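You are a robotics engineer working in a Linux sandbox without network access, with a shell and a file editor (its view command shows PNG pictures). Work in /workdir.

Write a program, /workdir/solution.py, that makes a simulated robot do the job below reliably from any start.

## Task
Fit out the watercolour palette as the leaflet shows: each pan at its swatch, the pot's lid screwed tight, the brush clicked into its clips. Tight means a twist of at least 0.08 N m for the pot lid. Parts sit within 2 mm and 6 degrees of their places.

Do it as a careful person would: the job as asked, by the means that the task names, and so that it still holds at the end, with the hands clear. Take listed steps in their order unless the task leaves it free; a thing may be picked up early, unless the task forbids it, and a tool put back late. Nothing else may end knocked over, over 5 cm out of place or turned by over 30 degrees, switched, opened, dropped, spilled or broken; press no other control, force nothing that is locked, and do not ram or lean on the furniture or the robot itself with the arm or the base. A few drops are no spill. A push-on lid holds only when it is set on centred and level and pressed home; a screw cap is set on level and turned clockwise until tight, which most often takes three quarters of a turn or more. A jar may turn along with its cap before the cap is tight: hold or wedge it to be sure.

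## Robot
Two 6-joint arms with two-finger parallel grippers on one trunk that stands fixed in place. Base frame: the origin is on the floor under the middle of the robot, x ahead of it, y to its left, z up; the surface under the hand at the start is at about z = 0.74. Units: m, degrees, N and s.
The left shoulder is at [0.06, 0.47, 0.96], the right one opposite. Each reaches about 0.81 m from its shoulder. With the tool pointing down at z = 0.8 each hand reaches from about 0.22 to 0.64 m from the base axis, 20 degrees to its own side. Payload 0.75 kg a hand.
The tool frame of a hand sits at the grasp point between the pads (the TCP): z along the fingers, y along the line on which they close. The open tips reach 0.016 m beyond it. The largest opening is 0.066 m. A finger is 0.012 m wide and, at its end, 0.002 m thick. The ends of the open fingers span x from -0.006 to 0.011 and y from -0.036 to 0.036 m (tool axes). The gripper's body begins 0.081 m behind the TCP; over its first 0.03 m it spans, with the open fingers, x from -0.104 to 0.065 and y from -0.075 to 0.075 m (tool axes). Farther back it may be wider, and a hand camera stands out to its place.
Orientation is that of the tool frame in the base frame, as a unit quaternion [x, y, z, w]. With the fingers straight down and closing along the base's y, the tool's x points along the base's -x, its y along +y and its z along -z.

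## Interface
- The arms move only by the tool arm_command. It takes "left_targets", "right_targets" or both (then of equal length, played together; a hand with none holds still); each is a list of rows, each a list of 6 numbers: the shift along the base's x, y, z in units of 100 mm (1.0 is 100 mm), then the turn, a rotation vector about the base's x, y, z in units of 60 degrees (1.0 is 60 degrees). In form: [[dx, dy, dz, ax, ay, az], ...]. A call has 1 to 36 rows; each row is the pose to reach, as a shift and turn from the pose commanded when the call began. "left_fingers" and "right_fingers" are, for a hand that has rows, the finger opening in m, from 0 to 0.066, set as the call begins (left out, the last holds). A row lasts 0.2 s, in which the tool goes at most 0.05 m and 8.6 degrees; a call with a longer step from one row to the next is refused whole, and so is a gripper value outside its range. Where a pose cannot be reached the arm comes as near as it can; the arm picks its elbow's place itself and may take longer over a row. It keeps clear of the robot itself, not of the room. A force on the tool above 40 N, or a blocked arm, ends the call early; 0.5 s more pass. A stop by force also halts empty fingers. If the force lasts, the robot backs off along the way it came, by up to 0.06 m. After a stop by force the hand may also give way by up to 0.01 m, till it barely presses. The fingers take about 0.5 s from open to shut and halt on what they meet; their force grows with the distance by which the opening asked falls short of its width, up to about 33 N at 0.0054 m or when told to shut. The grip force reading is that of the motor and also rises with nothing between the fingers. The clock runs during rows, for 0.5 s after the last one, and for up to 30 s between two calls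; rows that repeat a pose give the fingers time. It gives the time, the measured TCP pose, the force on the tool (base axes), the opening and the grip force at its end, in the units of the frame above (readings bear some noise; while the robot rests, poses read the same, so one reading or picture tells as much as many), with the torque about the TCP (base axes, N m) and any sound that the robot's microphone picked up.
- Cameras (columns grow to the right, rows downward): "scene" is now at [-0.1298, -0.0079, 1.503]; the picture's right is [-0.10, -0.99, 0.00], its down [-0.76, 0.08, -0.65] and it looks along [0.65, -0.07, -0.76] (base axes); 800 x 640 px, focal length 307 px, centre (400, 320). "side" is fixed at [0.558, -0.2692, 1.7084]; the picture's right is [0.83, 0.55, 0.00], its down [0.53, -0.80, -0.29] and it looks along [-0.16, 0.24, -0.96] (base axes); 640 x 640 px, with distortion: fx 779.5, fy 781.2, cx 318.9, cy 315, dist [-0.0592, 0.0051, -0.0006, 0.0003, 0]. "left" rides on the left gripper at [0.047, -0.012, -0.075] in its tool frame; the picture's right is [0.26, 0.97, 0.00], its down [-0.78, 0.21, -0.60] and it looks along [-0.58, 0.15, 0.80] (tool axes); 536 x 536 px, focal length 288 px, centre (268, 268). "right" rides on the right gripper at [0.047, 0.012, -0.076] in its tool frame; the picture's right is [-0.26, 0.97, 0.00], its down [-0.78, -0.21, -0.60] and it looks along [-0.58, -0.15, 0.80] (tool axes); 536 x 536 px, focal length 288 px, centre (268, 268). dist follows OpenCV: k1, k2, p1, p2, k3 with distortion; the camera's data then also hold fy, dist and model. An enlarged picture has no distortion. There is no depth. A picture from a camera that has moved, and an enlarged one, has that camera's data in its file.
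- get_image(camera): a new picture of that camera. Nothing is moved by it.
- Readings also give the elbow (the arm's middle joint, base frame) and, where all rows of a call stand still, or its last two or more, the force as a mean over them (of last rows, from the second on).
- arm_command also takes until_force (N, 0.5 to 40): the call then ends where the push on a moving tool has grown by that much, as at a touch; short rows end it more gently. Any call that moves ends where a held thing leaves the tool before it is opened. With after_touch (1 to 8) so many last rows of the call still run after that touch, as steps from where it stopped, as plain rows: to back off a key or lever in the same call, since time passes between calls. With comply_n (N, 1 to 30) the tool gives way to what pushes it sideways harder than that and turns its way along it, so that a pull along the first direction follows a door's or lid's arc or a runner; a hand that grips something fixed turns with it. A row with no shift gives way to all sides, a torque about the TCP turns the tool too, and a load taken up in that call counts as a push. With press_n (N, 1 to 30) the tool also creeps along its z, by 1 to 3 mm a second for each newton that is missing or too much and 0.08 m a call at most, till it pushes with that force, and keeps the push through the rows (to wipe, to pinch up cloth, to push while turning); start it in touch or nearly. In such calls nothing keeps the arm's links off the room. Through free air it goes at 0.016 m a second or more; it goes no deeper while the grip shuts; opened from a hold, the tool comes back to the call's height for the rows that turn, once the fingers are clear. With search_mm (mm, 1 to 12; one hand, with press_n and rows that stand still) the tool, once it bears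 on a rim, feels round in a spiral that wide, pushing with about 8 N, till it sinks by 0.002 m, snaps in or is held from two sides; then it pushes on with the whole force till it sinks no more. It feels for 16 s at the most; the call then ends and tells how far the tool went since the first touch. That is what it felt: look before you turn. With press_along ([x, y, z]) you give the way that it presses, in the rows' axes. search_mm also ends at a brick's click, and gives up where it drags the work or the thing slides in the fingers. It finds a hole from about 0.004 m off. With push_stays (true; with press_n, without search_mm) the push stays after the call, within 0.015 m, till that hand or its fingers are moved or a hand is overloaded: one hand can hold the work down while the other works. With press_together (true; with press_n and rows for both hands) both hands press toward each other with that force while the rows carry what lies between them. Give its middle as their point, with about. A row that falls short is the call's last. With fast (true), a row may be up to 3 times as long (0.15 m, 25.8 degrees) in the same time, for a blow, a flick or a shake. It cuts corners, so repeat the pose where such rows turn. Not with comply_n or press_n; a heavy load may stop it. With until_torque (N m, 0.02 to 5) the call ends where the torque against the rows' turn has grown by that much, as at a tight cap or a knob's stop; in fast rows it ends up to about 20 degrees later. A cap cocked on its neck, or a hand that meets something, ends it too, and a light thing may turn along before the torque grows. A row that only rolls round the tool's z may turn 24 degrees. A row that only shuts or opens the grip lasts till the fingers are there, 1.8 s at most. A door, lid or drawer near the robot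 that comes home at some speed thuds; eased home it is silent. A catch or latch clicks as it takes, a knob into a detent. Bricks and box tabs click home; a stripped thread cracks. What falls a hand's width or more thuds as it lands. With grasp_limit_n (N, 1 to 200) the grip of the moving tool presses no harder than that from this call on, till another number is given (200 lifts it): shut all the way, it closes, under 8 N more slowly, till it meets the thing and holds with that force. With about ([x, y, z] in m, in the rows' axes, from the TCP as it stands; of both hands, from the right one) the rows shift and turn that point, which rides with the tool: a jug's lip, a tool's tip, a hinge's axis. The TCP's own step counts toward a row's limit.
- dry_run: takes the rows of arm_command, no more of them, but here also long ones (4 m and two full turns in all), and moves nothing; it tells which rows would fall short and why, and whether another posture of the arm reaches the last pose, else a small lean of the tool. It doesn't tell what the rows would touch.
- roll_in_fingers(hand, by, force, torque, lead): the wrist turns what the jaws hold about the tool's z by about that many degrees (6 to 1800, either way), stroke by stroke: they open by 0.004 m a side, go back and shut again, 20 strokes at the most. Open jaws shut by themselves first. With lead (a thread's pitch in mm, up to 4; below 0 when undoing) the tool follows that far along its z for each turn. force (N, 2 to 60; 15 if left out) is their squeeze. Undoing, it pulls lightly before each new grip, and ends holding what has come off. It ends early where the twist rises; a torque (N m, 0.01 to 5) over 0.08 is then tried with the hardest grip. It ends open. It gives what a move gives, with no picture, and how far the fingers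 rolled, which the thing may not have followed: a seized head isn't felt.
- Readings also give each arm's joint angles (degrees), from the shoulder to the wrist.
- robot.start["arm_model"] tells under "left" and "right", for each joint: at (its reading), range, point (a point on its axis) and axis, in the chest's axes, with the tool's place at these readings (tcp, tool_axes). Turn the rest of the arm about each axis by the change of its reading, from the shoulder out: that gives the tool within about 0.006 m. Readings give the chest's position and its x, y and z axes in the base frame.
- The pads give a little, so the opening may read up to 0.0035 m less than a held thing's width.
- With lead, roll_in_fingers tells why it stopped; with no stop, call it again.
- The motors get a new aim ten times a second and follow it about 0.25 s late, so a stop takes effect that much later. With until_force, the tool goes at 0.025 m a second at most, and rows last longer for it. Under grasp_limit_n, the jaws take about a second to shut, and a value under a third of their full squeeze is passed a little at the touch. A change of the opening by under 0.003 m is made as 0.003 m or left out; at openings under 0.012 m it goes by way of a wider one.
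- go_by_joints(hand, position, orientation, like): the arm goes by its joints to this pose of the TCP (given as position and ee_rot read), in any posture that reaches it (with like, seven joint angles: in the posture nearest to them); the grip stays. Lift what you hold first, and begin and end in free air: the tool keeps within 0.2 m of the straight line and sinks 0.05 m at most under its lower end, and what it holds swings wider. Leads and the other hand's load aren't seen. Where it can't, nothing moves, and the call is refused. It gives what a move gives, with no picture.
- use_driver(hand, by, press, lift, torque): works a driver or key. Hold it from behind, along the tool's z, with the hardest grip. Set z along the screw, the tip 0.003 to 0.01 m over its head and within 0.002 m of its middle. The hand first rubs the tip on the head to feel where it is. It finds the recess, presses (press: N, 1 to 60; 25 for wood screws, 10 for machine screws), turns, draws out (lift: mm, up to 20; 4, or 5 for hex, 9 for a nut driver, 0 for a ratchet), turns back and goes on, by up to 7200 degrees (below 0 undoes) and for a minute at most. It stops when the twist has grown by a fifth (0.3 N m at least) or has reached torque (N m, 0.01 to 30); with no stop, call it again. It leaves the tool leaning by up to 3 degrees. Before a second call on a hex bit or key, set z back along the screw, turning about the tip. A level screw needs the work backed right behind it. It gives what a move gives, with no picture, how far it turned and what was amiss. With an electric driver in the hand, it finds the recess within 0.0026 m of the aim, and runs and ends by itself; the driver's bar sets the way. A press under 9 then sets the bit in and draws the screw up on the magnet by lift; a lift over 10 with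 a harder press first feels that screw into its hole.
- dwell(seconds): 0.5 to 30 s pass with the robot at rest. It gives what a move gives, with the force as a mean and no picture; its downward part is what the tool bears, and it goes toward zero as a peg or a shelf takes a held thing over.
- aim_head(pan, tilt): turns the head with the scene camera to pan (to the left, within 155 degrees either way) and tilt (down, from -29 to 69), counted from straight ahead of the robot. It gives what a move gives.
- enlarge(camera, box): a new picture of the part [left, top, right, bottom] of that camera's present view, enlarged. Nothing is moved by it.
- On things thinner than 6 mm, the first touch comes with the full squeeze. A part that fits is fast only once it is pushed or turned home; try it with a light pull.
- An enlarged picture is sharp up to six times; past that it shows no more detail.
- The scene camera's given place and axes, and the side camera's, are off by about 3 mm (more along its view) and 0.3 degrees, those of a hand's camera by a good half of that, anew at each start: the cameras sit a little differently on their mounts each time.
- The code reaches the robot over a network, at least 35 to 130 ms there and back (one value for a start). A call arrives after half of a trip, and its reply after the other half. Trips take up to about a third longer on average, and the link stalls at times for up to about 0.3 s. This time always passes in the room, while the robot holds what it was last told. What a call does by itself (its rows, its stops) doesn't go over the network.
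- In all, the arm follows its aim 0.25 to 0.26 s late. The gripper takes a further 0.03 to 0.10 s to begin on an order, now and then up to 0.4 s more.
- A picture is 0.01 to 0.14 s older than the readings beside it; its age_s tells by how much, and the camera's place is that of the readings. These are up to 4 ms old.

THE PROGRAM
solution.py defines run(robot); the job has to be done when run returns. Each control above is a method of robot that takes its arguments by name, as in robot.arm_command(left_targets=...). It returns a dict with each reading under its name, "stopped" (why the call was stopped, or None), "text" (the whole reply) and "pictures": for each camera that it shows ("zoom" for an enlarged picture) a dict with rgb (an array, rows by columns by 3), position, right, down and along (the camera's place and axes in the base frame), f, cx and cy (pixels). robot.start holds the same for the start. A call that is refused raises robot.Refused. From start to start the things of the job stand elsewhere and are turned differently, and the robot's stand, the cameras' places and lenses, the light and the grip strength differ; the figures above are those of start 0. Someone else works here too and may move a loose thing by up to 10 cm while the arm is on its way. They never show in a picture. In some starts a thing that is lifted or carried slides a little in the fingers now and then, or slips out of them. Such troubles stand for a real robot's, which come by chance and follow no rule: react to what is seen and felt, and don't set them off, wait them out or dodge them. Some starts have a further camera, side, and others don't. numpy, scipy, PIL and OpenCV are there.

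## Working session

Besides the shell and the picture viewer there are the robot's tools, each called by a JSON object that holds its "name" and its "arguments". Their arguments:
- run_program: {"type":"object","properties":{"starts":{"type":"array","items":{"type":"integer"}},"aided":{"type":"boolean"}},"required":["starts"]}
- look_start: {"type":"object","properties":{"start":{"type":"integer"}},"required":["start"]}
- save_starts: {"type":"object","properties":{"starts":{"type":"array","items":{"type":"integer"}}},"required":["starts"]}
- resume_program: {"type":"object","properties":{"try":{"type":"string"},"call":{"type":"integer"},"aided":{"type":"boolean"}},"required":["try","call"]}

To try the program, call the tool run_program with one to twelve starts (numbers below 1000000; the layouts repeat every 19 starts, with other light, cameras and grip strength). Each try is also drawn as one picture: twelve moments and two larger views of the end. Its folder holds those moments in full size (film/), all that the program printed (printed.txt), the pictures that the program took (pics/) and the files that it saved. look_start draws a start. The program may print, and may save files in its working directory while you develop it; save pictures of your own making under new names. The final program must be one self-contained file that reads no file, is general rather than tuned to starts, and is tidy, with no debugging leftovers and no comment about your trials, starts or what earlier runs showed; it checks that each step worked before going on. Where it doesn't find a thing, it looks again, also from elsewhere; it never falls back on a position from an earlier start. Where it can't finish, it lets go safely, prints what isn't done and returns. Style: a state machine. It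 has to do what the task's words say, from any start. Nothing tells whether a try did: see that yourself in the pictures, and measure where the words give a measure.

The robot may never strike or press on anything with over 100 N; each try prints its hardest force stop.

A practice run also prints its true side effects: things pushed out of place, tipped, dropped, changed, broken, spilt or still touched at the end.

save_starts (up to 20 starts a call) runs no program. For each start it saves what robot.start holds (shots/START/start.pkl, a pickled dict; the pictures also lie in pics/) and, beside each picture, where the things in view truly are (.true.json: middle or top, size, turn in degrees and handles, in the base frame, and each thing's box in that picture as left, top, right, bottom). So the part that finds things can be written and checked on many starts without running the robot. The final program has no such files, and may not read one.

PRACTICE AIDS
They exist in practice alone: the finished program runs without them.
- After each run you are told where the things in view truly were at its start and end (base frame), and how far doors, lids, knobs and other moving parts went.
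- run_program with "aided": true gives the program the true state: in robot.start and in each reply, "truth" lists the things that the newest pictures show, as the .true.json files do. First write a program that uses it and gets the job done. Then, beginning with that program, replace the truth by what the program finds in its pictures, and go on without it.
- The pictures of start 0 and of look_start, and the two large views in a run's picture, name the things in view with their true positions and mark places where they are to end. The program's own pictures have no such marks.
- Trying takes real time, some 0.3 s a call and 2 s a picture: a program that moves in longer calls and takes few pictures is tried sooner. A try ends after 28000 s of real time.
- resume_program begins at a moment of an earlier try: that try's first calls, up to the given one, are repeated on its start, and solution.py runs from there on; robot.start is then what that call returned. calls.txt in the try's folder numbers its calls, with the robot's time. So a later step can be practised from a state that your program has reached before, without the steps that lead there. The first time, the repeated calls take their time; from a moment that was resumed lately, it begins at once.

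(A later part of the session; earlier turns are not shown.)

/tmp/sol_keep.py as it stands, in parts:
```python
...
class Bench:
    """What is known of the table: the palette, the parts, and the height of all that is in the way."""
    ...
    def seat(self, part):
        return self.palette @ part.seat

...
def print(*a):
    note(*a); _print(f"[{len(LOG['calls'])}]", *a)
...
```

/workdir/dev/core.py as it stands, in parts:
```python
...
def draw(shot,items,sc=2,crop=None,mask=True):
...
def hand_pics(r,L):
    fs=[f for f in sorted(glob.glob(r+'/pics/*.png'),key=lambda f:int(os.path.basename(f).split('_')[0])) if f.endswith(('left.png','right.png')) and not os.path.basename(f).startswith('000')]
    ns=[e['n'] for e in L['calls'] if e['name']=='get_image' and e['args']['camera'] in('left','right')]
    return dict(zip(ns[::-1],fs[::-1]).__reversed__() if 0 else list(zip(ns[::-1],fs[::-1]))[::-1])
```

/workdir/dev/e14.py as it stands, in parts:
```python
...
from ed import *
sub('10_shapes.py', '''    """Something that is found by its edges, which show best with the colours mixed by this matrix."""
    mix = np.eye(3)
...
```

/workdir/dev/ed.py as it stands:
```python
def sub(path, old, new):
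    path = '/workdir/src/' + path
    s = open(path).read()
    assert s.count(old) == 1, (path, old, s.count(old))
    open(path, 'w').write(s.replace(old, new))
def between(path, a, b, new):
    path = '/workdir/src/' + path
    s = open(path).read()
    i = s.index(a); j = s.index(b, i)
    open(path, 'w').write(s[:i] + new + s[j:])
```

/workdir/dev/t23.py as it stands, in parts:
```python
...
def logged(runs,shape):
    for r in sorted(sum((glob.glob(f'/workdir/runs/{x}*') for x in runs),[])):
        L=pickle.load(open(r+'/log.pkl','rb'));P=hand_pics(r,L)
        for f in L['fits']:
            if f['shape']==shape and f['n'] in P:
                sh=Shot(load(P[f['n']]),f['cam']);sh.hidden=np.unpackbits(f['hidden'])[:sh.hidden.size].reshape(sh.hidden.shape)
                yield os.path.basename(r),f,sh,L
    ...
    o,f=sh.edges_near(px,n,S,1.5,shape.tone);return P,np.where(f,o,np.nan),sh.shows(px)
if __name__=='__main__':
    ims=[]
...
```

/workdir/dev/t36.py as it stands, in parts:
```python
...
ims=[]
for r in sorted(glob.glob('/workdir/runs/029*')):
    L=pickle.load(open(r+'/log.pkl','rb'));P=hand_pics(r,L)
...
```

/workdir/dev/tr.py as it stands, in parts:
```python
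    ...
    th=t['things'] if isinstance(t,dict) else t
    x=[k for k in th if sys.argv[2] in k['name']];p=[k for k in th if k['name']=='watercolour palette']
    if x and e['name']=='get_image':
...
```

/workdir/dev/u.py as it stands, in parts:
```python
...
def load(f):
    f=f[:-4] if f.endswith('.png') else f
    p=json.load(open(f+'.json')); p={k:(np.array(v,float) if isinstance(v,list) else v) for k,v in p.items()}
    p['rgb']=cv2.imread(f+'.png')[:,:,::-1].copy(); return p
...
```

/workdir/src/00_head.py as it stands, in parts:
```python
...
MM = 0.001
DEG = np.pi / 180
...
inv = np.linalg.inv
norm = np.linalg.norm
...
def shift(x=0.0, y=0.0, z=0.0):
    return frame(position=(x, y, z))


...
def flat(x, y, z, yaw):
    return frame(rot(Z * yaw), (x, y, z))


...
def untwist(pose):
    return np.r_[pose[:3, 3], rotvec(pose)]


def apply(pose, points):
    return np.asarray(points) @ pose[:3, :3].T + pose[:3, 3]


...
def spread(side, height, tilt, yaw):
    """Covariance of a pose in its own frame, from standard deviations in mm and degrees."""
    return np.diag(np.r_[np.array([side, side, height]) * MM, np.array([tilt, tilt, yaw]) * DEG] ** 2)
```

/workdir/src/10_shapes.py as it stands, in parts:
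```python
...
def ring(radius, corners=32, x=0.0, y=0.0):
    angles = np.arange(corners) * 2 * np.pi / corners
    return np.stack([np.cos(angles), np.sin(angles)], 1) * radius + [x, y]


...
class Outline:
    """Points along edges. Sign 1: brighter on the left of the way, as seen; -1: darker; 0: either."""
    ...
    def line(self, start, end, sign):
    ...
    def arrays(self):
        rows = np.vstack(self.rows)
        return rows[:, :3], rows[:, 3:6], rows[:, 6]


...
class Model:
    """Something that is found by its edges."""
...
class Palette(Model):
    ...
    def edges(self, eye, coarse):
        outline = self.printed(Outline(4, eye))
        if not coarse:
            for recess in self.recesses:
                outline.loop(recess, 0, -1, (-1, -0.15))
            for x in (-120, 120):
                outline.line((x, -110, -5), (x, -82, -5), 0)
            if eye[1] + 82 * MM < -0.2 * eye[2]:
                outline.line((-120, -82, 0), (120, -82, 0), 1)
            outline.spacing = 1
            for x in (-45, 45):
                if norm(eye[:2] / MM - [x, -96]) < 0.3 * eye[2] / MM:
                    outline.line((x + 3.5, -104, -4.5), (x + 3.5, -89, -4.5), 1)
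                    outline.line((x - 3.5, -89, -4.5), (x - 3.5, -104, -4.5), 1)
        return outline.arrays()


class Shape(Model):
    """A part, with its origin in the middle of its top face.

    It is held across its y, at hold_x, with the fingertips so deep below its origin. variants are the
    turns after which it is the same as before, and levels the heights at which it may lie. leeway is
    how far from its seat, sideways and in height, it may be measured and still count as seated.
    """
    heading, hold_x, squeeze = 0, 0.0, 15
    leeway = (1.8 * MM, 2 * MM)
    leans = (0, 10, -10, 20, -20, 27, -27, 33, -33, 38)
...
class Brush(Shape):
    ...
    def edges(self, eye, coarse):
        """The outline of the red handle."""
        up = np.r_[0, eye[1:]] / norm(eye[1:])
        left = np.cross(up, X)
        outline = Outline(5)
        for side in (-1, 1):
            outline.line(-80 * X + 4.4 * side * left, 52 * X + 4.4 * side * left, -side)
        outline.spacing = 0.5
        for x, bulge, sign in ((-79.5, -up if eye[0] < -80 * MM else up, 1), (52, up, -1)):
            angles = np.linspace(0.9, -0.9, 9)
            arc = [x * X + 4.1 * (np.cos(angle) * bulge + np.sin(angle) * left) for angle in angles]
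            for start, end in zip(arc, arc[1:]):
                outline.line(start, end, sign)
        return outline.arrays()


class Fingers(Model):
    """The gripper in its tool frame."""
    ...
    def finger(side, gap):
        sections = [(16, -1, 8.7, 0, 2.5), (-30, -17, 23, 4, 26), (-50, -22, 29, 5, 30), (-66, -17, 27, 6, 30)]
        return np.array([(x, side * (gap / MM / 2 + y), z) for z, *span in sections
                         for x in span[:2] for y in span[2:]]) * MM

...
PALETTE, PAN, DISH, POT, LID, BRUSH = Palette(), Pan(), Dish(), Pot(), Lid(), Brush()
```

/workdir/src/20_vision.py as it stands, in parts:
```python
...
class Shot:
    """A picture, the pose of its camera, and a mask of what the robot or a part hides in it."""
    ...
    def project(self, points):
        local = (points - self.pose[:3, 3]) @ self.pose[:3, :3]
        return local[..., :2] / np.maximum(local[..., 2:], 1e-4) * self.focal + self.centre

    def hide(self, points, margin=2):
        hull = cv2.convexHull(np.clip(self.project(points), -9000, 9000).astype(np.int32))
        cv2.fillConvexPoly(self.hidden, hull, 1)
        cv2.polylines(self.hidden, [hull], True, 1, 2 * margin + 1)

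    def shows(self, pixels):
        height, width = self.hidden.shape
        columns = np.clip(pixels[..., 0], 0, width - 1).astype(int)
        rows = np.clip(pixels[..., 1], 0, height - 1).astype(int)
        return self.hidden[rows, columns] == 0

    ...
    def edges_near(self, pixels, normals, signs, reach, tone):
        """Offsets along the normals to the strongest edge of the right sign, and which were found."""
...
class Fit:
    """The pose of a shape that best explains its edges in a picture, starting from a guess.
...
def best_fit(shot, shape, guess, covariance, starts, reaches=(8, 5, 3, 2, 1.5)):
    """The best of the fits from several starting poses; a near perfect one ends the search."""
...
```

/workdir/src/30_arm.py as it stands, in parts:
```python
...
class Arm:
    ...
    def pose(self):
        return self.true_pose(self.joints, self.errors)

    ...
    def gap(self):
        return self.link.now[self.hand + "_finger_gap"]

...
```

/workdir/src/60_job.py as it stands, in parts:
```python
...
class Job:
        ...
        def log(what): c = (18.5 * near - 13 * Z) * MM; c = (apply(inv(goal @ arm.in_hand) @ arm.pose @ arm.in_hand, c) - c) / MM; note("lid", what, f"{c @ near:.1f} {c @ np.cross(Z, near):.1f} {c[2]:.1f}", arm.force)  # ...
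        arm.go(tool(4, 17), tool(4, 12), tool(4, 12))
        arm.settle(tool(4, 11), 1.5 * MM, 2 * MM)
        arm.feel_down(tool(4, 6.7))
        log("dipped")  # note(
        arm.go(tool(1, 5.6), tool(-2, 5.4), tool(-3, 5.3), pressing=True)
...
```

View /workdir/v/a.png

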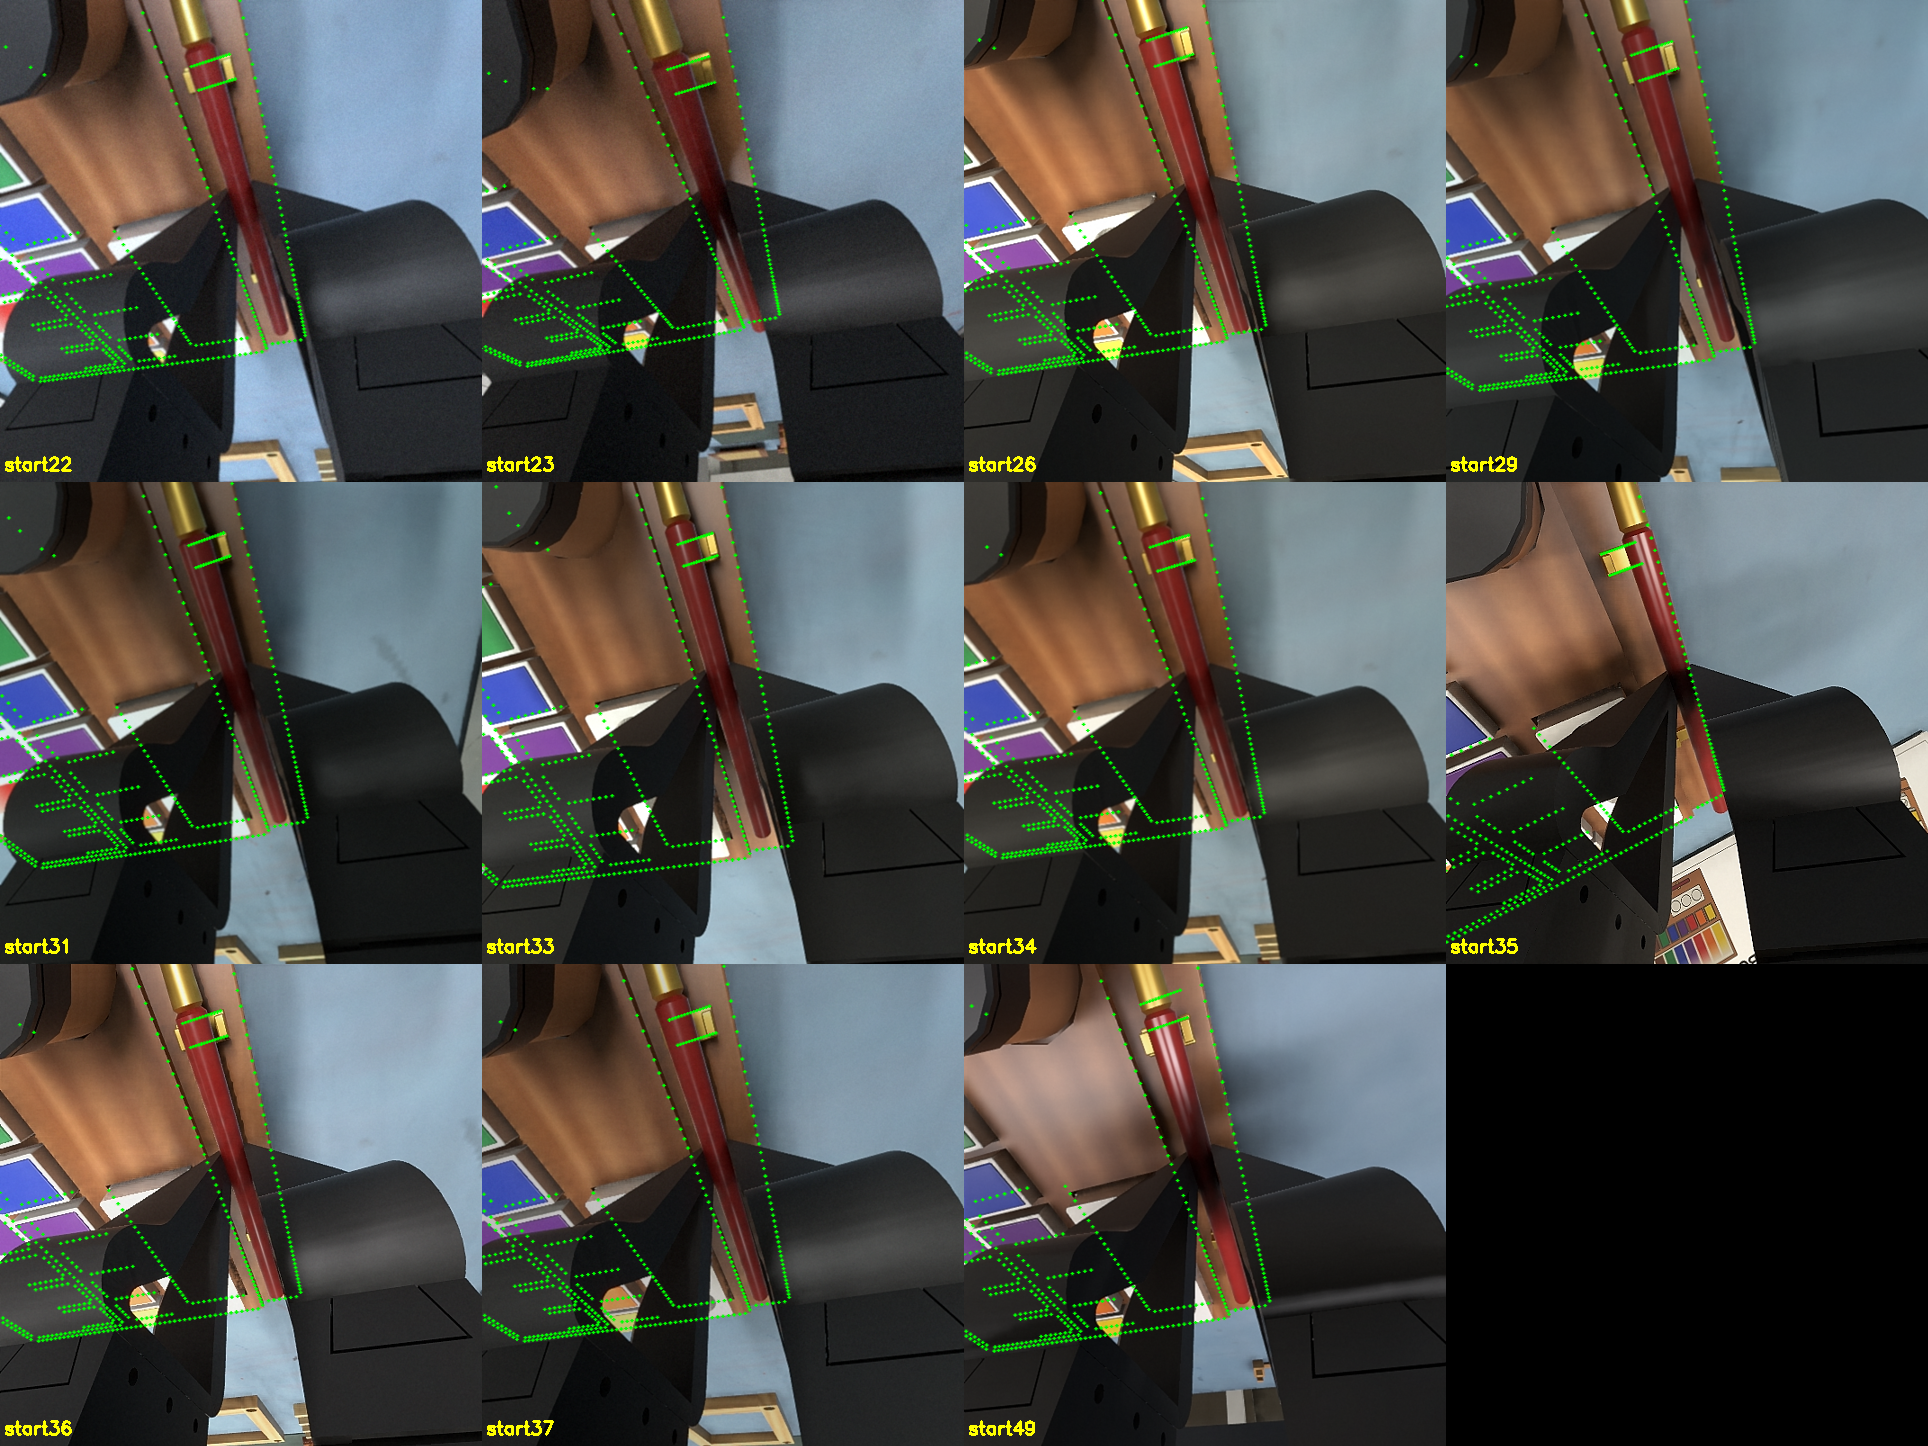

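```bash
cd /workdir/dev && cat > e15.py <<'E'
from ed import *
sub('10_shapes.py','''            if eye[1] + 82 * MM < -0.2 * eye[2]:
                outline.line((-120, -82, 0), (120, -82, 0), 1)
            outline.spacing = 1
            for x in (-45, 45):
                if norm(eye[:2] / MM - [x, -96]) < 0.3 * eye[2] / MM:
                    outline.line((x + 3.5, -104, -4.5), (x + 3.5, -89, -4.5), 1)
                    outline.line((x - 3.5, -89, -4.5), (x - 3.5, -104, -4.5), 1)
        return outline.arrays()
''','''            if eye[1] + 82 * MM < -0.2 * eye[2]:
                outline.line((-120, -82, 0), (120, -82, 0), 1)
        return outline.arrays()


class FilledPalette(Model):
    """The palette as it shows from over its shelf, where the parts in it hide most of its own edges."""

    def __init__(self, parts):
        self.parts = parts

    def edges(self, eye, coarse):
        outline = Outline(2).line((-120, -82, 0), (120, -82, 0), 0).line((-120, -109.6, -5.3), (120, -109.6, -5.3), 0)
        pieces = [outline.arrays()]
        for part in self.parts:
            points, tangents, signs = part.shape.edges(eye - part.seat[:3, 3], coarse)
            pieces.append((points + part.seat[:3, 3], tangents, signs))
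        return [np.concatenate(arrays) for arrays in zip(*pieces)]
''')
sub('10_shapes.py','52 * X + 4.4','51.5 * X + 4.4')
sub('10_shapes.py','(52, up, -1)','(51.5, up, -1)')
E
python3 e15.py; cat > t37.py <<'E'
from t23 import *
ims=[];B=Bench();FP=FilledPalette(B.parts[:9])
def clipres(sh,pose):
    o=Outline(1)
    o.line((48.5,-104,-4.5),(48.5,-89,-4.5),1).line((41.5,-89,-4.5),(41.5,-104,-4.5),1)
    P,T,S=o.arrays();px=sh.project(apply(pose,P));al=sh.project(apply(pose,P+T*1e-4))-px;n=al[:,::-1]*[1,-1]/norm(al,axis=1)[:,None]
    o,f=sh.edges_near(px,n,S,5,Model.tone);f&=sh.shows(px);k=len(P)//2;sc=norm(np.diff(sh.project(apply(pose,[[.045,-.096,-.0045],[.046,-.096,-.0045]])),axis=0))
    m=lambda s:np.median(o[s][f[s]])/sc if f[s].any() else np.nan
    return np.array([-m(slice(0,k)),m(slice(k,None))])
rows=[]
for r in sorted(glob.glob('/workdir/runs/029*')):
    L=pickle.load(open(r+'/log.pkl','rb'));P=hand_pics(r,L)
    F=[f for f in L['fits'] if f['shape']=='Palette' and L['calls'][f['n']-1]['state'] in('lay','clip') and f['n'] in P]
    for j,f in enumerate(F[:8]):
        e=L['calls'][f['n']-1];h=e['args']['camera'];a=e['arms'][h];sh=Shot(load(P[f['n']]),f['cam'])
        gap=[c['res'][h+'_finger_gap'] for c in L['calls'][:f['n']] if h+'_finger_gap' in c['res']][-1]
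        for s in(-1,1): sh.hide(apply(a['pose'],Fingers.finger(s,gap)))
        b=[x for x in L['fits'] if x['n']==f['n'] and x['shape']=='Brush'][0]
        bf=Fit(sh,BRUSH,b['guess'],b['cov'],(8,5,3,2,1.5),b['pose'])
        sh.hide(apply(bf.pose,BRUSH.body),4);G=f['guess']
        for p in(B.pot,B.lid): sh.hide(apply(G@p.seat,p.shape.body))
        g=best_fit(sh,FP,G,spread(5,3,1.5,2),[G@shift(x*MM,y*MM) for x,y in[(0,0),*ring(5,6)]])
        th=e['res']['truth'];th=th['things'] if isinstance(th,dict) else th
        tb=[t for t in th if 'travel' in t['name']];tp=[t for t in th if t['name']=='watercolour palette']
        tr=apply(inv(flat(*tp[0]['centre'][:2],0,tp[0]['yaw']*DEG)),tb[0]['centre'])[:2]*1e3-[4,-96] if tb and tp else np.full(2,np.nan)
        new=apply(inv(g.pose),bf.pose[:3,3])*1e3-[0,-96,2.8];old=apply(inv(f['pose']),b['pose'][:3,3])*1e3-[0,-96,2.8]
        print(os.path.basename(r)[9:],f['n'],e['state'],f"{g.support:.2f} {g.seen:.2f} b{bf.support:.2f}",'old',old[:2].round(1),'new',new.round(1),'true',tr.round(1),'clip',clipres(sh,g.pose).round(1),'d',(untwist(inv(G)@g.pose)*[1e3,1e3,1e3,57,57,57]).round(1))
        if j==1:
            i=draw(sh,[(FP,g.pose)],.9,mask=False);cv2.putText(i,os.path.basename(r)[4:],(4,470),0,.6,(0,255,255),2);ims.append(i[:300])
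ims+=[ims[0]*0]*(-len(ims)%4)
cv2.imwrite('/workdir/v/a.png',np.vstack([np.hstack(ims[i:i+4]) for i in range(0,len(ims),4)]))
E
python3 t37.py | sed 's/  */ /g'
```

```text
22 357 lay 0.78 0.24 b0.88 old [-0.8 -0.3] new [ 0.2 -0.1 20.6] true [ 0. -0.] clip [0.5 0.3] d [ 0.1 -0.5 0.1 -0.3 -0.1 -0.2]
22 359 lay 0.81 0.19 b0.90 old [ 0.3 -0.8] new [0.5 0. 9.8] true [ 1. -0.] clip [-0.6 -0.9] d [-0.4 -0.4 0.7 0.5 -0.5 0.6]
22 367 lay 0.81 0.19 b0.90 old [-1.9 0.9] new [-1.8 1.7 9.2] true [-1. 2.] clip [-0.6 -0.7] d [-0.6 -0.4 0.6 0.4 -0.3 0.6]
22 369 lay 0.82 0.19 b0.80 old [-0.6 -0.1] new [-0.5 0.8 9.8] true [0. 1.] clip [-0.7 -0.9] d [-0.3 -0.5 0.1 0.3 -0.4 0.6]
22 383 clip 0.74 0.47 b0.94 old [-0.5 0.4] new [1.1 0.7 0.1] true [0. 1.] clip [1. 0.6] d [-0.7 0.1 0.3 -0.2 -0.2 -0. ]
23 339 lay 0.92 0.18 b0.52 old [-2.3 2.4] new [-0.8 3. 20.6] true [-0.6 1.5] clip [1. 0.1] d [ 0.7 0.3 0.2 -0.4 -0.3 -0.3]
23 341 lay 0.92 0.14 b0.70 old [1.9 1.7] new [ 1.7 1.6 10.5] true [2.3 0.3] clip [ 0.2 -0.9] d [ 0.1 0.2 0.4 -0.2 -0.1 -0.3]
23 352 lay 0.93 0.14 b0.70 old [0.8 0.9] new [ 0.4 0.8 10.2] true [ 0.3 -0.5] clip [ 0.1 -1. ] d [ 1.2 0. 0.2 0. -0.1 -0.1]
23 354 lay 0.94 0.13 b0.70 old [-1.5 0.1] new [1.1 0.6 8.9] true [ 1.2 -1.6] clip [-0. -1.1] d [ 1.1 -0.1 0.1 -0. -0.1 0. ]
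23 366 lay 0.94 0.12 b0.68 old [ 0.5 -0.2] new [ 3.3 -0.3 8.2] true [ 3.2 -1.7] clip [-0. -1.2] d [-2. 0. -0. -0.1 -0.3 -0.1]
23 368 lay 0.92 0.13 b0.86 old [3. 0.6] new [ 2.7 0.7 10. ] true [ 3.3 -0.7] clip [-0. -1.1] d [-1.9 -0.3 0.1 -0.1 -0.2 -0. ]
23 379 lay 0.93 0.14 b0.73 old [-2.2 2.3] new [-1.3 2.1 11.8] true [-0.7 0.5] clip [ 0.1 -0.9] d [ 1.2 0.2 -0.3 0. -0. -0.1]
23 381 lay 0.92 0.13 b0.68 old [1. 1.5] new [2. 1.3 9.5] true [2.3 0.3] clip [ 0.1 -1. ] d [-0. 0.2 -0.1 -0.1 -0. -0.1]
26 324 lay 0.92 0.21 b1.00 old [2.8 0.5] new [ 2.9 1. 17.8] true [2.4 0.2] clip [0.6 0.4] d [-0.9 -0.1 1.2 0.4 0.4 -0. ]
26 326 lay 0.78 0.18 b1.00 old [-3.8 0.6] new [-3.6 1.5 9.9] true [-3.7 0.7] clip [-0.5 -0.5] d [ 0.8 -0.4 1.8 0.3 0.4 0.6]
26 342 clip 0.89 0.48 b0.95 old [-0.2 0.5] new [ 1. 1. -1.5] true [-0.6 -0.1] clip [0.8 0.6] d [-0.6 -0.7 0.6 -0.5 -0.4 -0.1]
26 374 lay 0.58 0.11 b0.73 old [-0.5 5.3] new [-0.8 -0.7 2.1] true [-1. 0.8] clip [nan nan] d [ 0. 2. 8.4 -4.3 1.6 -0.8]
26 376 lay 0.82 0.09 b0.92 old [-5.1 1.1] new [-3.6 0.3 -3.2] true [ 0.1 -0.1] clip [nan nan] d [-0. 2. 3.4 -1.8 -0.3 0.8]
26 391 clip 0.40 0.37 b1.00 old [2.6 1.2] new [ 3.2 0.3 -4. ] true [-0.9 -0.2] clip [nan nan] d [-0. -0.4 2.3 -1.4 -0. -0.6]
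29 402 lay 0.89 0.21 b0.92 old [ 0.2 -0.5] new [ 2.4 -0.6 20. ] true [ 0.9 -1. ] clip [0.9 0.9] d [-0.1 0.3 -0.2 -0.3 -0.9 -0.3]
29 404 lay 0.87 0.16 b0.89 old [0.2 0.4] new [1.4 0.2 6.8] true [1. 0.] clip [0.7 0.7] d [ 0.1 -0. 0.3 -0.4 -0.2 -0.4]
29 418 clip 0.86 0.45 b0.98 old [ 0.2 -0.4] new [ 1.5 -0.2 -2.3] true [-0.1 -0.8] clip [1.2 0.5] d [-1. -0.2 -0.2 -1. -0.4 -0.3]
31 355 lay 0.83 0.25 b0.89 old [-2.6 -1.7] new [-4.2 -1.2 24.1] true [-2.5 -3. ] clip [-0.7 -0.8] d [ 1.6 0.4 0.8 0.8 -0.1 0.4]
31 357 lay 0.88 0.21 b0.82 old [-3.3 0.6] new [-2.3 1.1 11.5] true [-2.6 -0. ] clip [0.5 0.3] d [ 0.6 -0.2 0.8 0.6 -0.2 0.1]
31 371 clip 0.81 0.50 b0.94 old [0.1 0. ] new [ 0.6 0.3 -4.1] true [0.3 0.1] clip [0.8 0.7] d [-0.3 -0.5 0.2 -1. -0.4 -0.4]
33 353 lay 0.72 0.27 b0.97 old [-1.3 -1.8] new [-1.4 -0.8 23.8] true [-1.4 -2.2] clip [0. 0.8] d [-0.1 0.1 0.8 0.8 -0.1 0.3]
33 355 lay 0.75 0.22 b0.94 old [-2.5 0.8] new [-2.1 1.9 9.6] true [-0.7 0.9] clip [-0.3 0.5] d [ 0.3 -0.6 1.4 0.8 1. 0.8]
33 369 clip 0.71 0.49 b0.98 old [ 1.4 -0.1] new [ 2.1 0.2 -3.1] true [ 1.5 -0.9] clip [1. 1.6] d [-0.7 -0.5 0.2 -1.6 -0.5 -0.5]
34 352 lay 0.89 0.23 b0.96 old [-0.2 -1.4] new [ 1.7 -0.8 21.7] true [-0.1 -1.3] clip [0.9 0.5] d [-0.9 0.1 0.5 0.3 -0.7 -0.3]
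34 354 lay 0.97 0.18 b1.00 old [ 0.2 -0.1] new [1.3 0.4 8.7] true [-0. -0.3] clip [0.6 0.1] d [ 0. -0.3 0.1 -0.1 -0.3 -0.3]
35 447 lay 0.86 0.08 b0.84 old [-1.1 0. ] new [-1. -0.5 20.8] true [-0.7 -1.1] clip [-0.3 -0.3] d [ 0.5 0.7 0.6 0.5 0.1 -0. ]
35 455 lay 0.81 0.08 b0.84 old [ 0.2 -2.2] new [-0.1 -1.4 24.6] true [-0.7 -2.1] clip [-0.4 -0.8] d [ 0.4 -0.7 0.6 0.4 -0. 0. ]
35 571 lay 0.77 0.10 b0.78 old [ 0.9 -1.2] new [ 1.7 -1.9 14.5] true [ 1.3 -2.1] clip [-0.3 -0.6] d [-0.4 0.8 0.3 -0.1 0.1 0.1]
35 579 lay 0.75 0.17 b0.77 old [ 0.3 -0.4] new [ 0.5 0.6 19.2] true [ 0.3 -0.1] clip [-0.6 -0.9] d [-0.3 0.4 0.5 0.1 0.4 0.2]
35 622 lay 0.74 0.16 b0.79 old [-5.3 0.4] new [ 0.6 0.5 18.1] true [ 1.3 -0.1] clip [-0.9 -1.2] d [-0.1 0.7 0.5 0.2 0.5 0.2]
35 624 lay 0.87 0.12 b0.80 old [-0. 0.5] new [6.1 0.8 7.8] true [6.3 0.8] clip [-1.1 nan] d [-5.2 0.3 0.7 0.5 0.2 -0.3]
35 634 clip 0.83 0.30 b0.94 old [ 1.1 -0.6] new [ 5.8 -0.7 -1. ] true [ 5.3 -1.2] clip [-0.7 -1.4] d [-5.3 -0. 0.5 0.3 0.6 -0.1]
36 350 lay 0.81 0.21 b1.00 old [-5. -1.] new [-3.1 -0.6 21.3] true [-3.3 -0. ] clip [0.8 0.7] d [ 0.4 0.7 0.3 0.6 -0.6 -0.3]
36 352 lay 0.87 0.16 b0.96 old [-1.3 -0.4] new [-0.3 0.4 8.8] true [-0.3 0. ] clip [0.4 0.2] d [-0.3 -0.3 0.3 -0.4 -0.2 -0.1]
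36 360 lay 0.82 0.15 b1.00 old [1.1 2.6] new [2.2 3. 5.2] true [2.6 3.1] clip [0.6 0.2] d [-0.3 -0.5 0.2 -0.5 -0.2 -0.2]
36 362 lay 0.82 0.15 b0.96 old [ 0.3 -0.5] new [ 1.3 -0.1 9.4] true [1.7 0.1] clip [0.5 0.3] d [-0.4 0. 0.3 -0.4 -0.1 0.1]
36 373 clip 0.87 0.46 b0.98 old [-0.8 -0.1] new [ 0.4 0.2 -0.7] true [-0.3 0. ] clip [0.9 0.8] d [-0.5 0.2 0.5 -0.5 -0.3 -0.1]
37 354 lay 0.94 0.21 b1.00 old [-1.7 -0.6] new [ 0.5 -0.1 19.1] true [-1. -1.] clip [1. 1.1] d [-0. -0.3 0.4 -0.7 -0.2 -0.2]
37 356 lay 0.92 0.15 b1.00 old [0.5 1.3] new [1.9 1.7 7.5] true [1. 1.] clip [0.8 0.6] d [-0.7 -0.1 0.3 -0.7 0.1 -0.2]
37 369 clip 0.93 0.46 b0.97 old [-0.4 0.3] new [0.9 0.4 1. ] true [ 0. -0.] clip [0.2 0.6] d [-1. 0.1 0.1 0.3 -0. 0.1]
49 411 lay 0.90 0.22 b0.83 old [ 0.3 -0.2] new [ 0.9 0.2 19.7] true [-0. -0.3] clip [-0.2 0.2] d [-0.9 0.8 0.5 0.3 -0.4 -0.1]
49 413 lay 0.88 0.17 b0.71 old [-7.9 -0.3] new [-0.7 -0.4 8.7] true [-2.1 -1.2] clip [-0.3 -0.4] d [ 0.4 0.4 0.7 0.7 -0.3 -0.1]
49 425 lay 0.91 0.15 b0.55 old [-2.8 0.2] new [5.6 0. 5.7] true [ 5. -0.6] clip [-0.4 -0.7] d [-5.2 -0.1 1.3 0.3 -0.9 -0.6]
49 427 lay 0.89 0.16 b0.68 old [3.8 0.6] new [10. 0.7 10.4] true [9. 0.2] clip [-0.9 -1.2] d [-6.1 0.1 1.9 0.8 -0.1 -0.4]
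49 442 clip 0.78 0.47 b0.91 old [7.7 0. ] new [ 8. 0.1 -2.8] true [ 7. -0.7] clip [-0.2 -0.4] d [-5.2 -0.3 0.9 -0.1 -1. -0.4]
49 460 lay 0.91 0.22 b0.82 old [-2.6 -1.3] new [-2.1 -1. 20. ] true [-3.1 -2.2] clip [-0.1 -0.6] d [ 2.7 2.2 0.8 0.5 -0.8 -0. ]
49 462 lay 0.91 0.18 b0.76 old [-7.2 0.9] new [0.1 0.9 9.1] true [-1. -0.3] clip [-0.2 0.1] d [-0. 0.1 0.7 0.9 -0.9 -0. ]
49 476 clip 0.79 0.47 b0.92 old [ 0.2 -0.1] new [ 6.9 -0.2 -3.2] true [ 6. -0.7] clip [-0.3 -0.5] d [-4.8 -0.4 1. -0.1 -0.9 -0.5]
```

```bash
cd /workdir/dev && cat > t38.py <<'E'
from t23 import *
B=Bench()
def cache():
    out=[]
    for r in sorted(glob.glob('/workdir/runs/029*')):
        L=pickle.load(open(r+'/log.pkl','rb'));P=hand_pics(r,L)
        F=[f for f in L['fits'] if f['shape']=='Palette' and L['calls'][f['n']-1]['state'] in('lay','clip') and f['n'] in P]
        for j,f in enumerate(F[:8]):
            if 'start26' in r and f['n']>360: continue
            e=L['calls'][f['n']-1];h=e['args']['camera'];a=e['arms'][h];sh=Shot(load(P[f['n']]),f['cam'])
            gap=[c['res'][h+'_finger_gap'] for c in L['calls'][:f['n']] if h+'_finger_gap' in c['res']][-1]
            for s in(-1,1): sh.hide(apply(a['pose'],Fingers.finger(s,gap)))
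            b=[x for x in L['fits'] if x['n']==f['n'] and x['shape']=='Brush'][0]
            bf=Fit(sh,BRUSH,b['guess'],b['cov'],(8,5,3,2,1.5),b['pose'])
            sh.hide(apply(bf.pose,BRUSH.body),4);G=f['guess']
            for p in(B.pot,B.lid): sh.hide(apply(G@p.seat,p.shape.body))
            th=e['res']['truth'];th=th['things'] if isinstance(th,dict) else th
            tb=[t for t in th if 'travel' in t['name']];tp=[t for t in th if t['name']=='watercolour palette']
            tr=apply(inv(flat(*tp[0]['centre'][:2],0,tp[0]['yaw']*DEG)),tb[0]['centre'])*1e3-[4,-96,756.8]
            out.append((os.path.basename(r)[9:],f['n'],e['state'],sh,G,bf.pose,tr))
    return out
class FP(FilledPalette):
    def __init__(s,step,clip,sp=2,dish=1): s.parts=B.parts[:8+dish];s.step,s.clip,s.sp=step,clip,sp
    def edges(s,eye,coarse):
        o=Outline(s.sp).line((-120,-109.6,-5.3),(120,-109.6,-5.3),0)
        if s.step==1 or s.step==2 and eye[1]>-.082: o.line((-120,-82,0),(120,-82,0),0)
        if s.clip and not coarse:
            o.spacing=s.clip;o.line((48.5,-104,-4.5),(48.5,-89,-4.5),1).line((41.5,-89,-4.5),(41.5,-104,-4.5),1)
        pieces=[o.arrays()]
        for part in s.parts:
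            p,t,g=part.shape.edges(eye-part.seat[:3,3],coarse);pieces.append((p+part.seat[:3,3],t,g))
        return [np.concatenate(a) for a in zip(*pieces)]
if __name__=='__main__':
  D=cache()
  for name,m in dict(A=FP(1,0),B=FP(2,0),B0=FP(0,0),C=FP(1,.5),D=FP(2,.5),E=FP(2,.25,1),F=FP(2,0,1),G=FP(2,0,1,0)).items():
    R={}
    for r,n,st,sh,G,bp,tr in D:
        g=best_fit(sh,m,G,spread(5,3,1.5,2),[G@shift(x*MM,y*MM) for x,y in[(0,0),*ring(5,6)]],(9,5,3,2,1.5))
        if m.clip: g=Fit(sh,m,G,spread(5,3,1.5,2),(3,2,1.5),g.pose)
        R.setdefault(st,[]).append(np.r_[apply(inv(g.pose),apply(bp,[.004,0,0]))*1e3-[4,-96,2.8]-tr,g.support])
    for st,v in R.items():
        v=np.array(v);print(name,st,'med',np.median(v,0),'sd',v.std(0),'max',abs(v).max(0),'minsup',v[:,3].min().round(2))
E
python3 t38.py | sed 's/  */ /g'
```

```text
A lay med [ 0.13 0.67 -0.78 0.88] sd [0.77 0.62 2.53 0.06] max [1.8 2.14 9.57 0.97] minsup 0.75
A clip med [ 0.93 0.51 -1.21 0.82] sd [0.41 0.41 1.59 0.06] max [1.6 1.14 3.45 0.93] minsup 0.71
B lay med [ 0.28 0.51 -1.48 0.9 ] sd [0.6 0.66 2.38 0.08] max [1.66 1.98 9.57 0.96] minsup 0.64
B clip med [ 0.88 0.44 -1.14 0.81] sd [0.53 0.38 1.54 0.07] max [1.78 1.02 3.22 0.91] minsup 0.7
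B0 lay med [ 0.28 0.5 -1.48 0.91] sd [0.6 0.66 2.33 0.08] max [1.66 1.98 9.57 0.96] minsup 0.64
B0 clip med [ 0.88 0.44 -1.14 0.81] sd [0.53 0.38 1.54 0.07] max [1.78 1.02 3.22 0.91] minsup 0.7
C lay med [ 0.21 0.64 -0.84 0.86] sd [0.8 0.64 2.55 0.06] max [1.86 2.11 9.64 0.94] minsup 0.7
C clip med [ 0.95 0.51 -1.21 0.81] sd [0.42 0.4 1.59 0.07] max [1.6 1.14 3.44 0.91] minsup 0.71
D lay med [ 0.38 0.44 -1.63 0.84] sd [0.61 0.67 2.27 0.06] max [1.57 1.9 9.64 0.95] minsup 0.64
D clip med [ 0.9 0.45 -1.13 0.8 ] sd [0.55 0.43 1.57 0.07] max [1.8 1.02 3.11 0.89] minsup 0.68
E lay med [ 0.07 0.48 -1.87 0.83] sd [0.6 0.73 2.38 0.07] max [1.47 2.08 9.76 0.94] minsup 0.58
E clip med [ 0.91 0.43 -0.87 0.81] sd [0.53 0.37 1.62 0.06] max [1.6 0.59 3. 0.9 ] minsup 0.68
F lay med [ 0.2 0.52 -1.82 0.9 ] sd [0.59 0.69 2.44 0.08] max [1.58 2.01 9.74 0.97] minsup 0.64
F clip med [ 0.86 0.43 -0.84 0.83] sd [0.53 0.37 1.58 0.06] max [1.6 0.59 2.95 0.92] minsup 0.72
G lay med [ 0.03 0.54 -1.56 0.92] sd [0.61 0.69 2.39 0.07] max [1.54 2.23 9.01 0.98] minsup 0.64
G clip med [ 0.88 0.28 -0.38 0.92] sd [0.56 0.34 1.51 0.05] max [1.53 0.6 2.91 0.96] minsup 0.8
```

View /workdir/v/a.png

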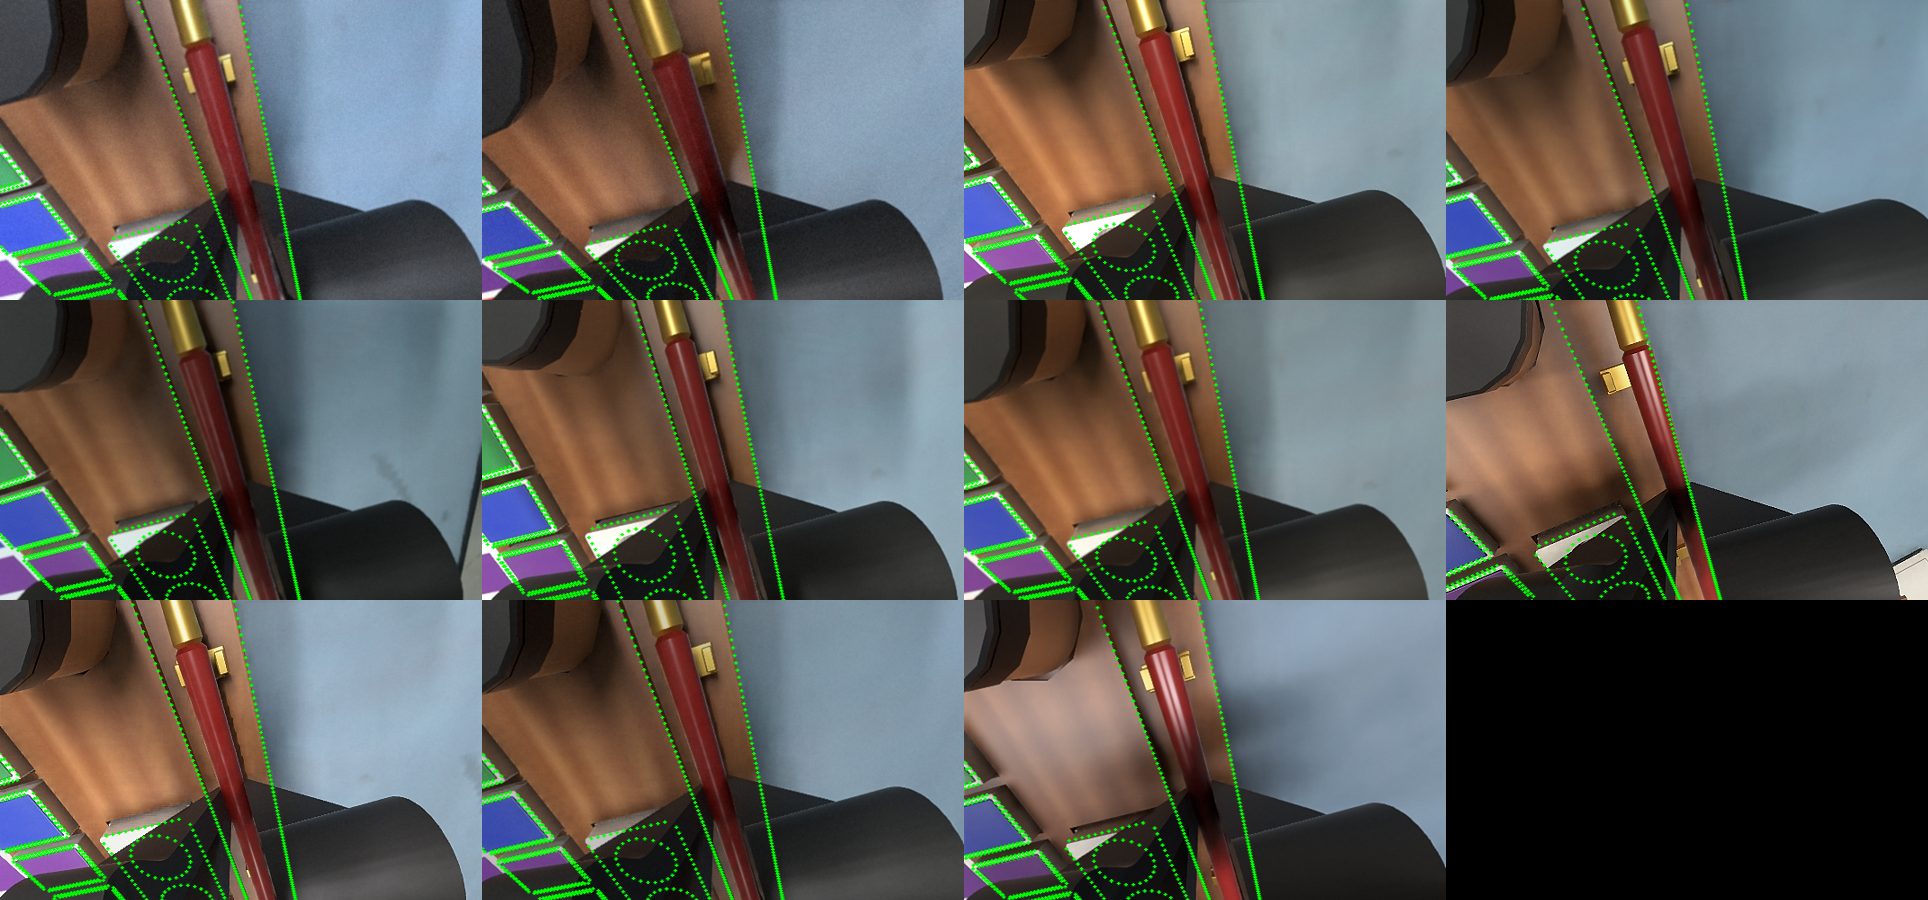

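```bash
cd /workdir/dev && cat > t39.py <<'E'
from t38 import *
D=cache();m=FP(0,0,1.5,0);m2=FP(1,0,2,0)
for r,n,st,sh,G,bp,tr in D:
    o=[]
    for k in(m,m2):
        g=best_fit(sh,k,G,spread(5,3,1.5,2),[G@shift(x*MM,y*MM) for x,y in[(0,0),*ring(5,6)]])
        o.append(np.r_[apply(inv(g.pose),apply(bp,[.004,0,0]))*1e3-[4,-96,2.8]-tr,g.support,g.seen])
    if r=='35' or abs(o[0][:2]).max()>1.3 or abs(o[0][2])>3.5 or o[0][3]<.8: print(r,n,st,*o,'z',tr[2].round(1))
E
python3 t39.py | sed 's/  */ /g'
```

```text
22 357 lay [ 0.13 0.12 -0.21 0.8 0.22] [ 0.14 -0.11 -0.77 0.8 0.26] z 21.2
23 339 lay [-0.36 1.91 -8.98 0.93 0.22] [-0.35 1.91 -8.96 0.94 0.2 ] z 30.2
23 341 lay [-0.76 1.47 -5.33 0.95 0.13] [-0.61 1.36 -5.56 0.96 0.15] z 16.2
23 352 lay [ 0.43 1.39 -4.37 0.94 0.13] [ 0.27 1.33 -4.85 0.97 0.15] z 15.2
23 354 lay [ 0.05 2.2 -4.78 0.95 0.12] [ 0.04 2.13 -5.18 0.97 0.14] z 14.2
23 366 lay [ 0.16 1.51 -5.77 0.97 0.12] [ 0.26 1.48 -5.73 0.98 0.13] z 14.2
23 368 lay [-0.58 1.55 -4.81 0.95 0.13] [-0.51 1.5 -4.96 0.98 0.14] z 15.2
23 379 lay [-0.45 1.65 -4.87 0.93 0.14] [-0.68 1.66 -5.26 0.97 0.15] z 17.2
23 381 lay [-0.22 1.04 -5.05 0.95 0.13] [-0.31 1.01 -5.37 0.97 0.14] z 15.2
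26 342 clip [1.51 0.48 0.39 0.92 0.4 ] [1.39 0.66 1.26 0.92 0.43] z -0.8
29 418 clip [ 1.54 0.58 -0.6 0.95 0.36] [ 1.39 0.63 -0.44 0.96 0.39] z -0.8
31 355 lay [-1.44 1.35 -3.92 0.93 0.23] [-1.66 1.8 -3.19 0.89 0.26] z 27.2
31 357 lay [-0.57 1.14 -4.15 0.94 0.19] [ 0.36 1.09 -3.54 0.91 0.23] z 15.2
34 354 lay [1.32 1.02 0.4 0.96 0.16] [ 1.48 0.8 -0.28 0.98 0.19] z 9.2
35 447 lay [0.18 0.29 0.45 0.94 0.04] [-0.1 0.33 -0.04 0.88 0.09] z 20.2
35 455 lay [1.11 0.19 1.8 0.92 0.04] [0.61 0.47 0.84 0.82 0.09] z 23.2
35 571 lay [-0.42 0.55 -2.05 0.83 0.08] [-0.2 0.49 -0.6 0.88 0.1 ] z 16.2
35 579 lay [-0.28 0.6 -1.16 0.68 0.2 ] [-0.17 0.67 -1. 0.79 0.18] z 20.2
35 622 lay [-0.77 0.51 -1.14 0.69 0.18] [-0.69 0.57 -1. 0.79 0.17] z 19.2
35 624 lay [-0.44 0.42 0.19 0.86 0.15] [-0.2 -0.01 -0.33 0.87 0.14] z 8.2
35 634 clip [ 0.81 0.22 -0.82 0.92 0.21] [ 0.53 0.45 -0.33 0.93 0.25] z -0.8
36 362 lay [-1.39 -0.55 -1.25 0.87 0.13] [-0.16 -0.18 0.52 0.92 0.16] z 9.2
37 354 lay [1.49 0.69 0.35 0.93 0.19] [1.8 0.94 1.02 0.93 0.23] z 20.2
49 462 lay [ 0.47 1. -3.76 0.92 0.15] [ 1.1 1.31 -2.08 0.89 0.2 ] z 10.2
```

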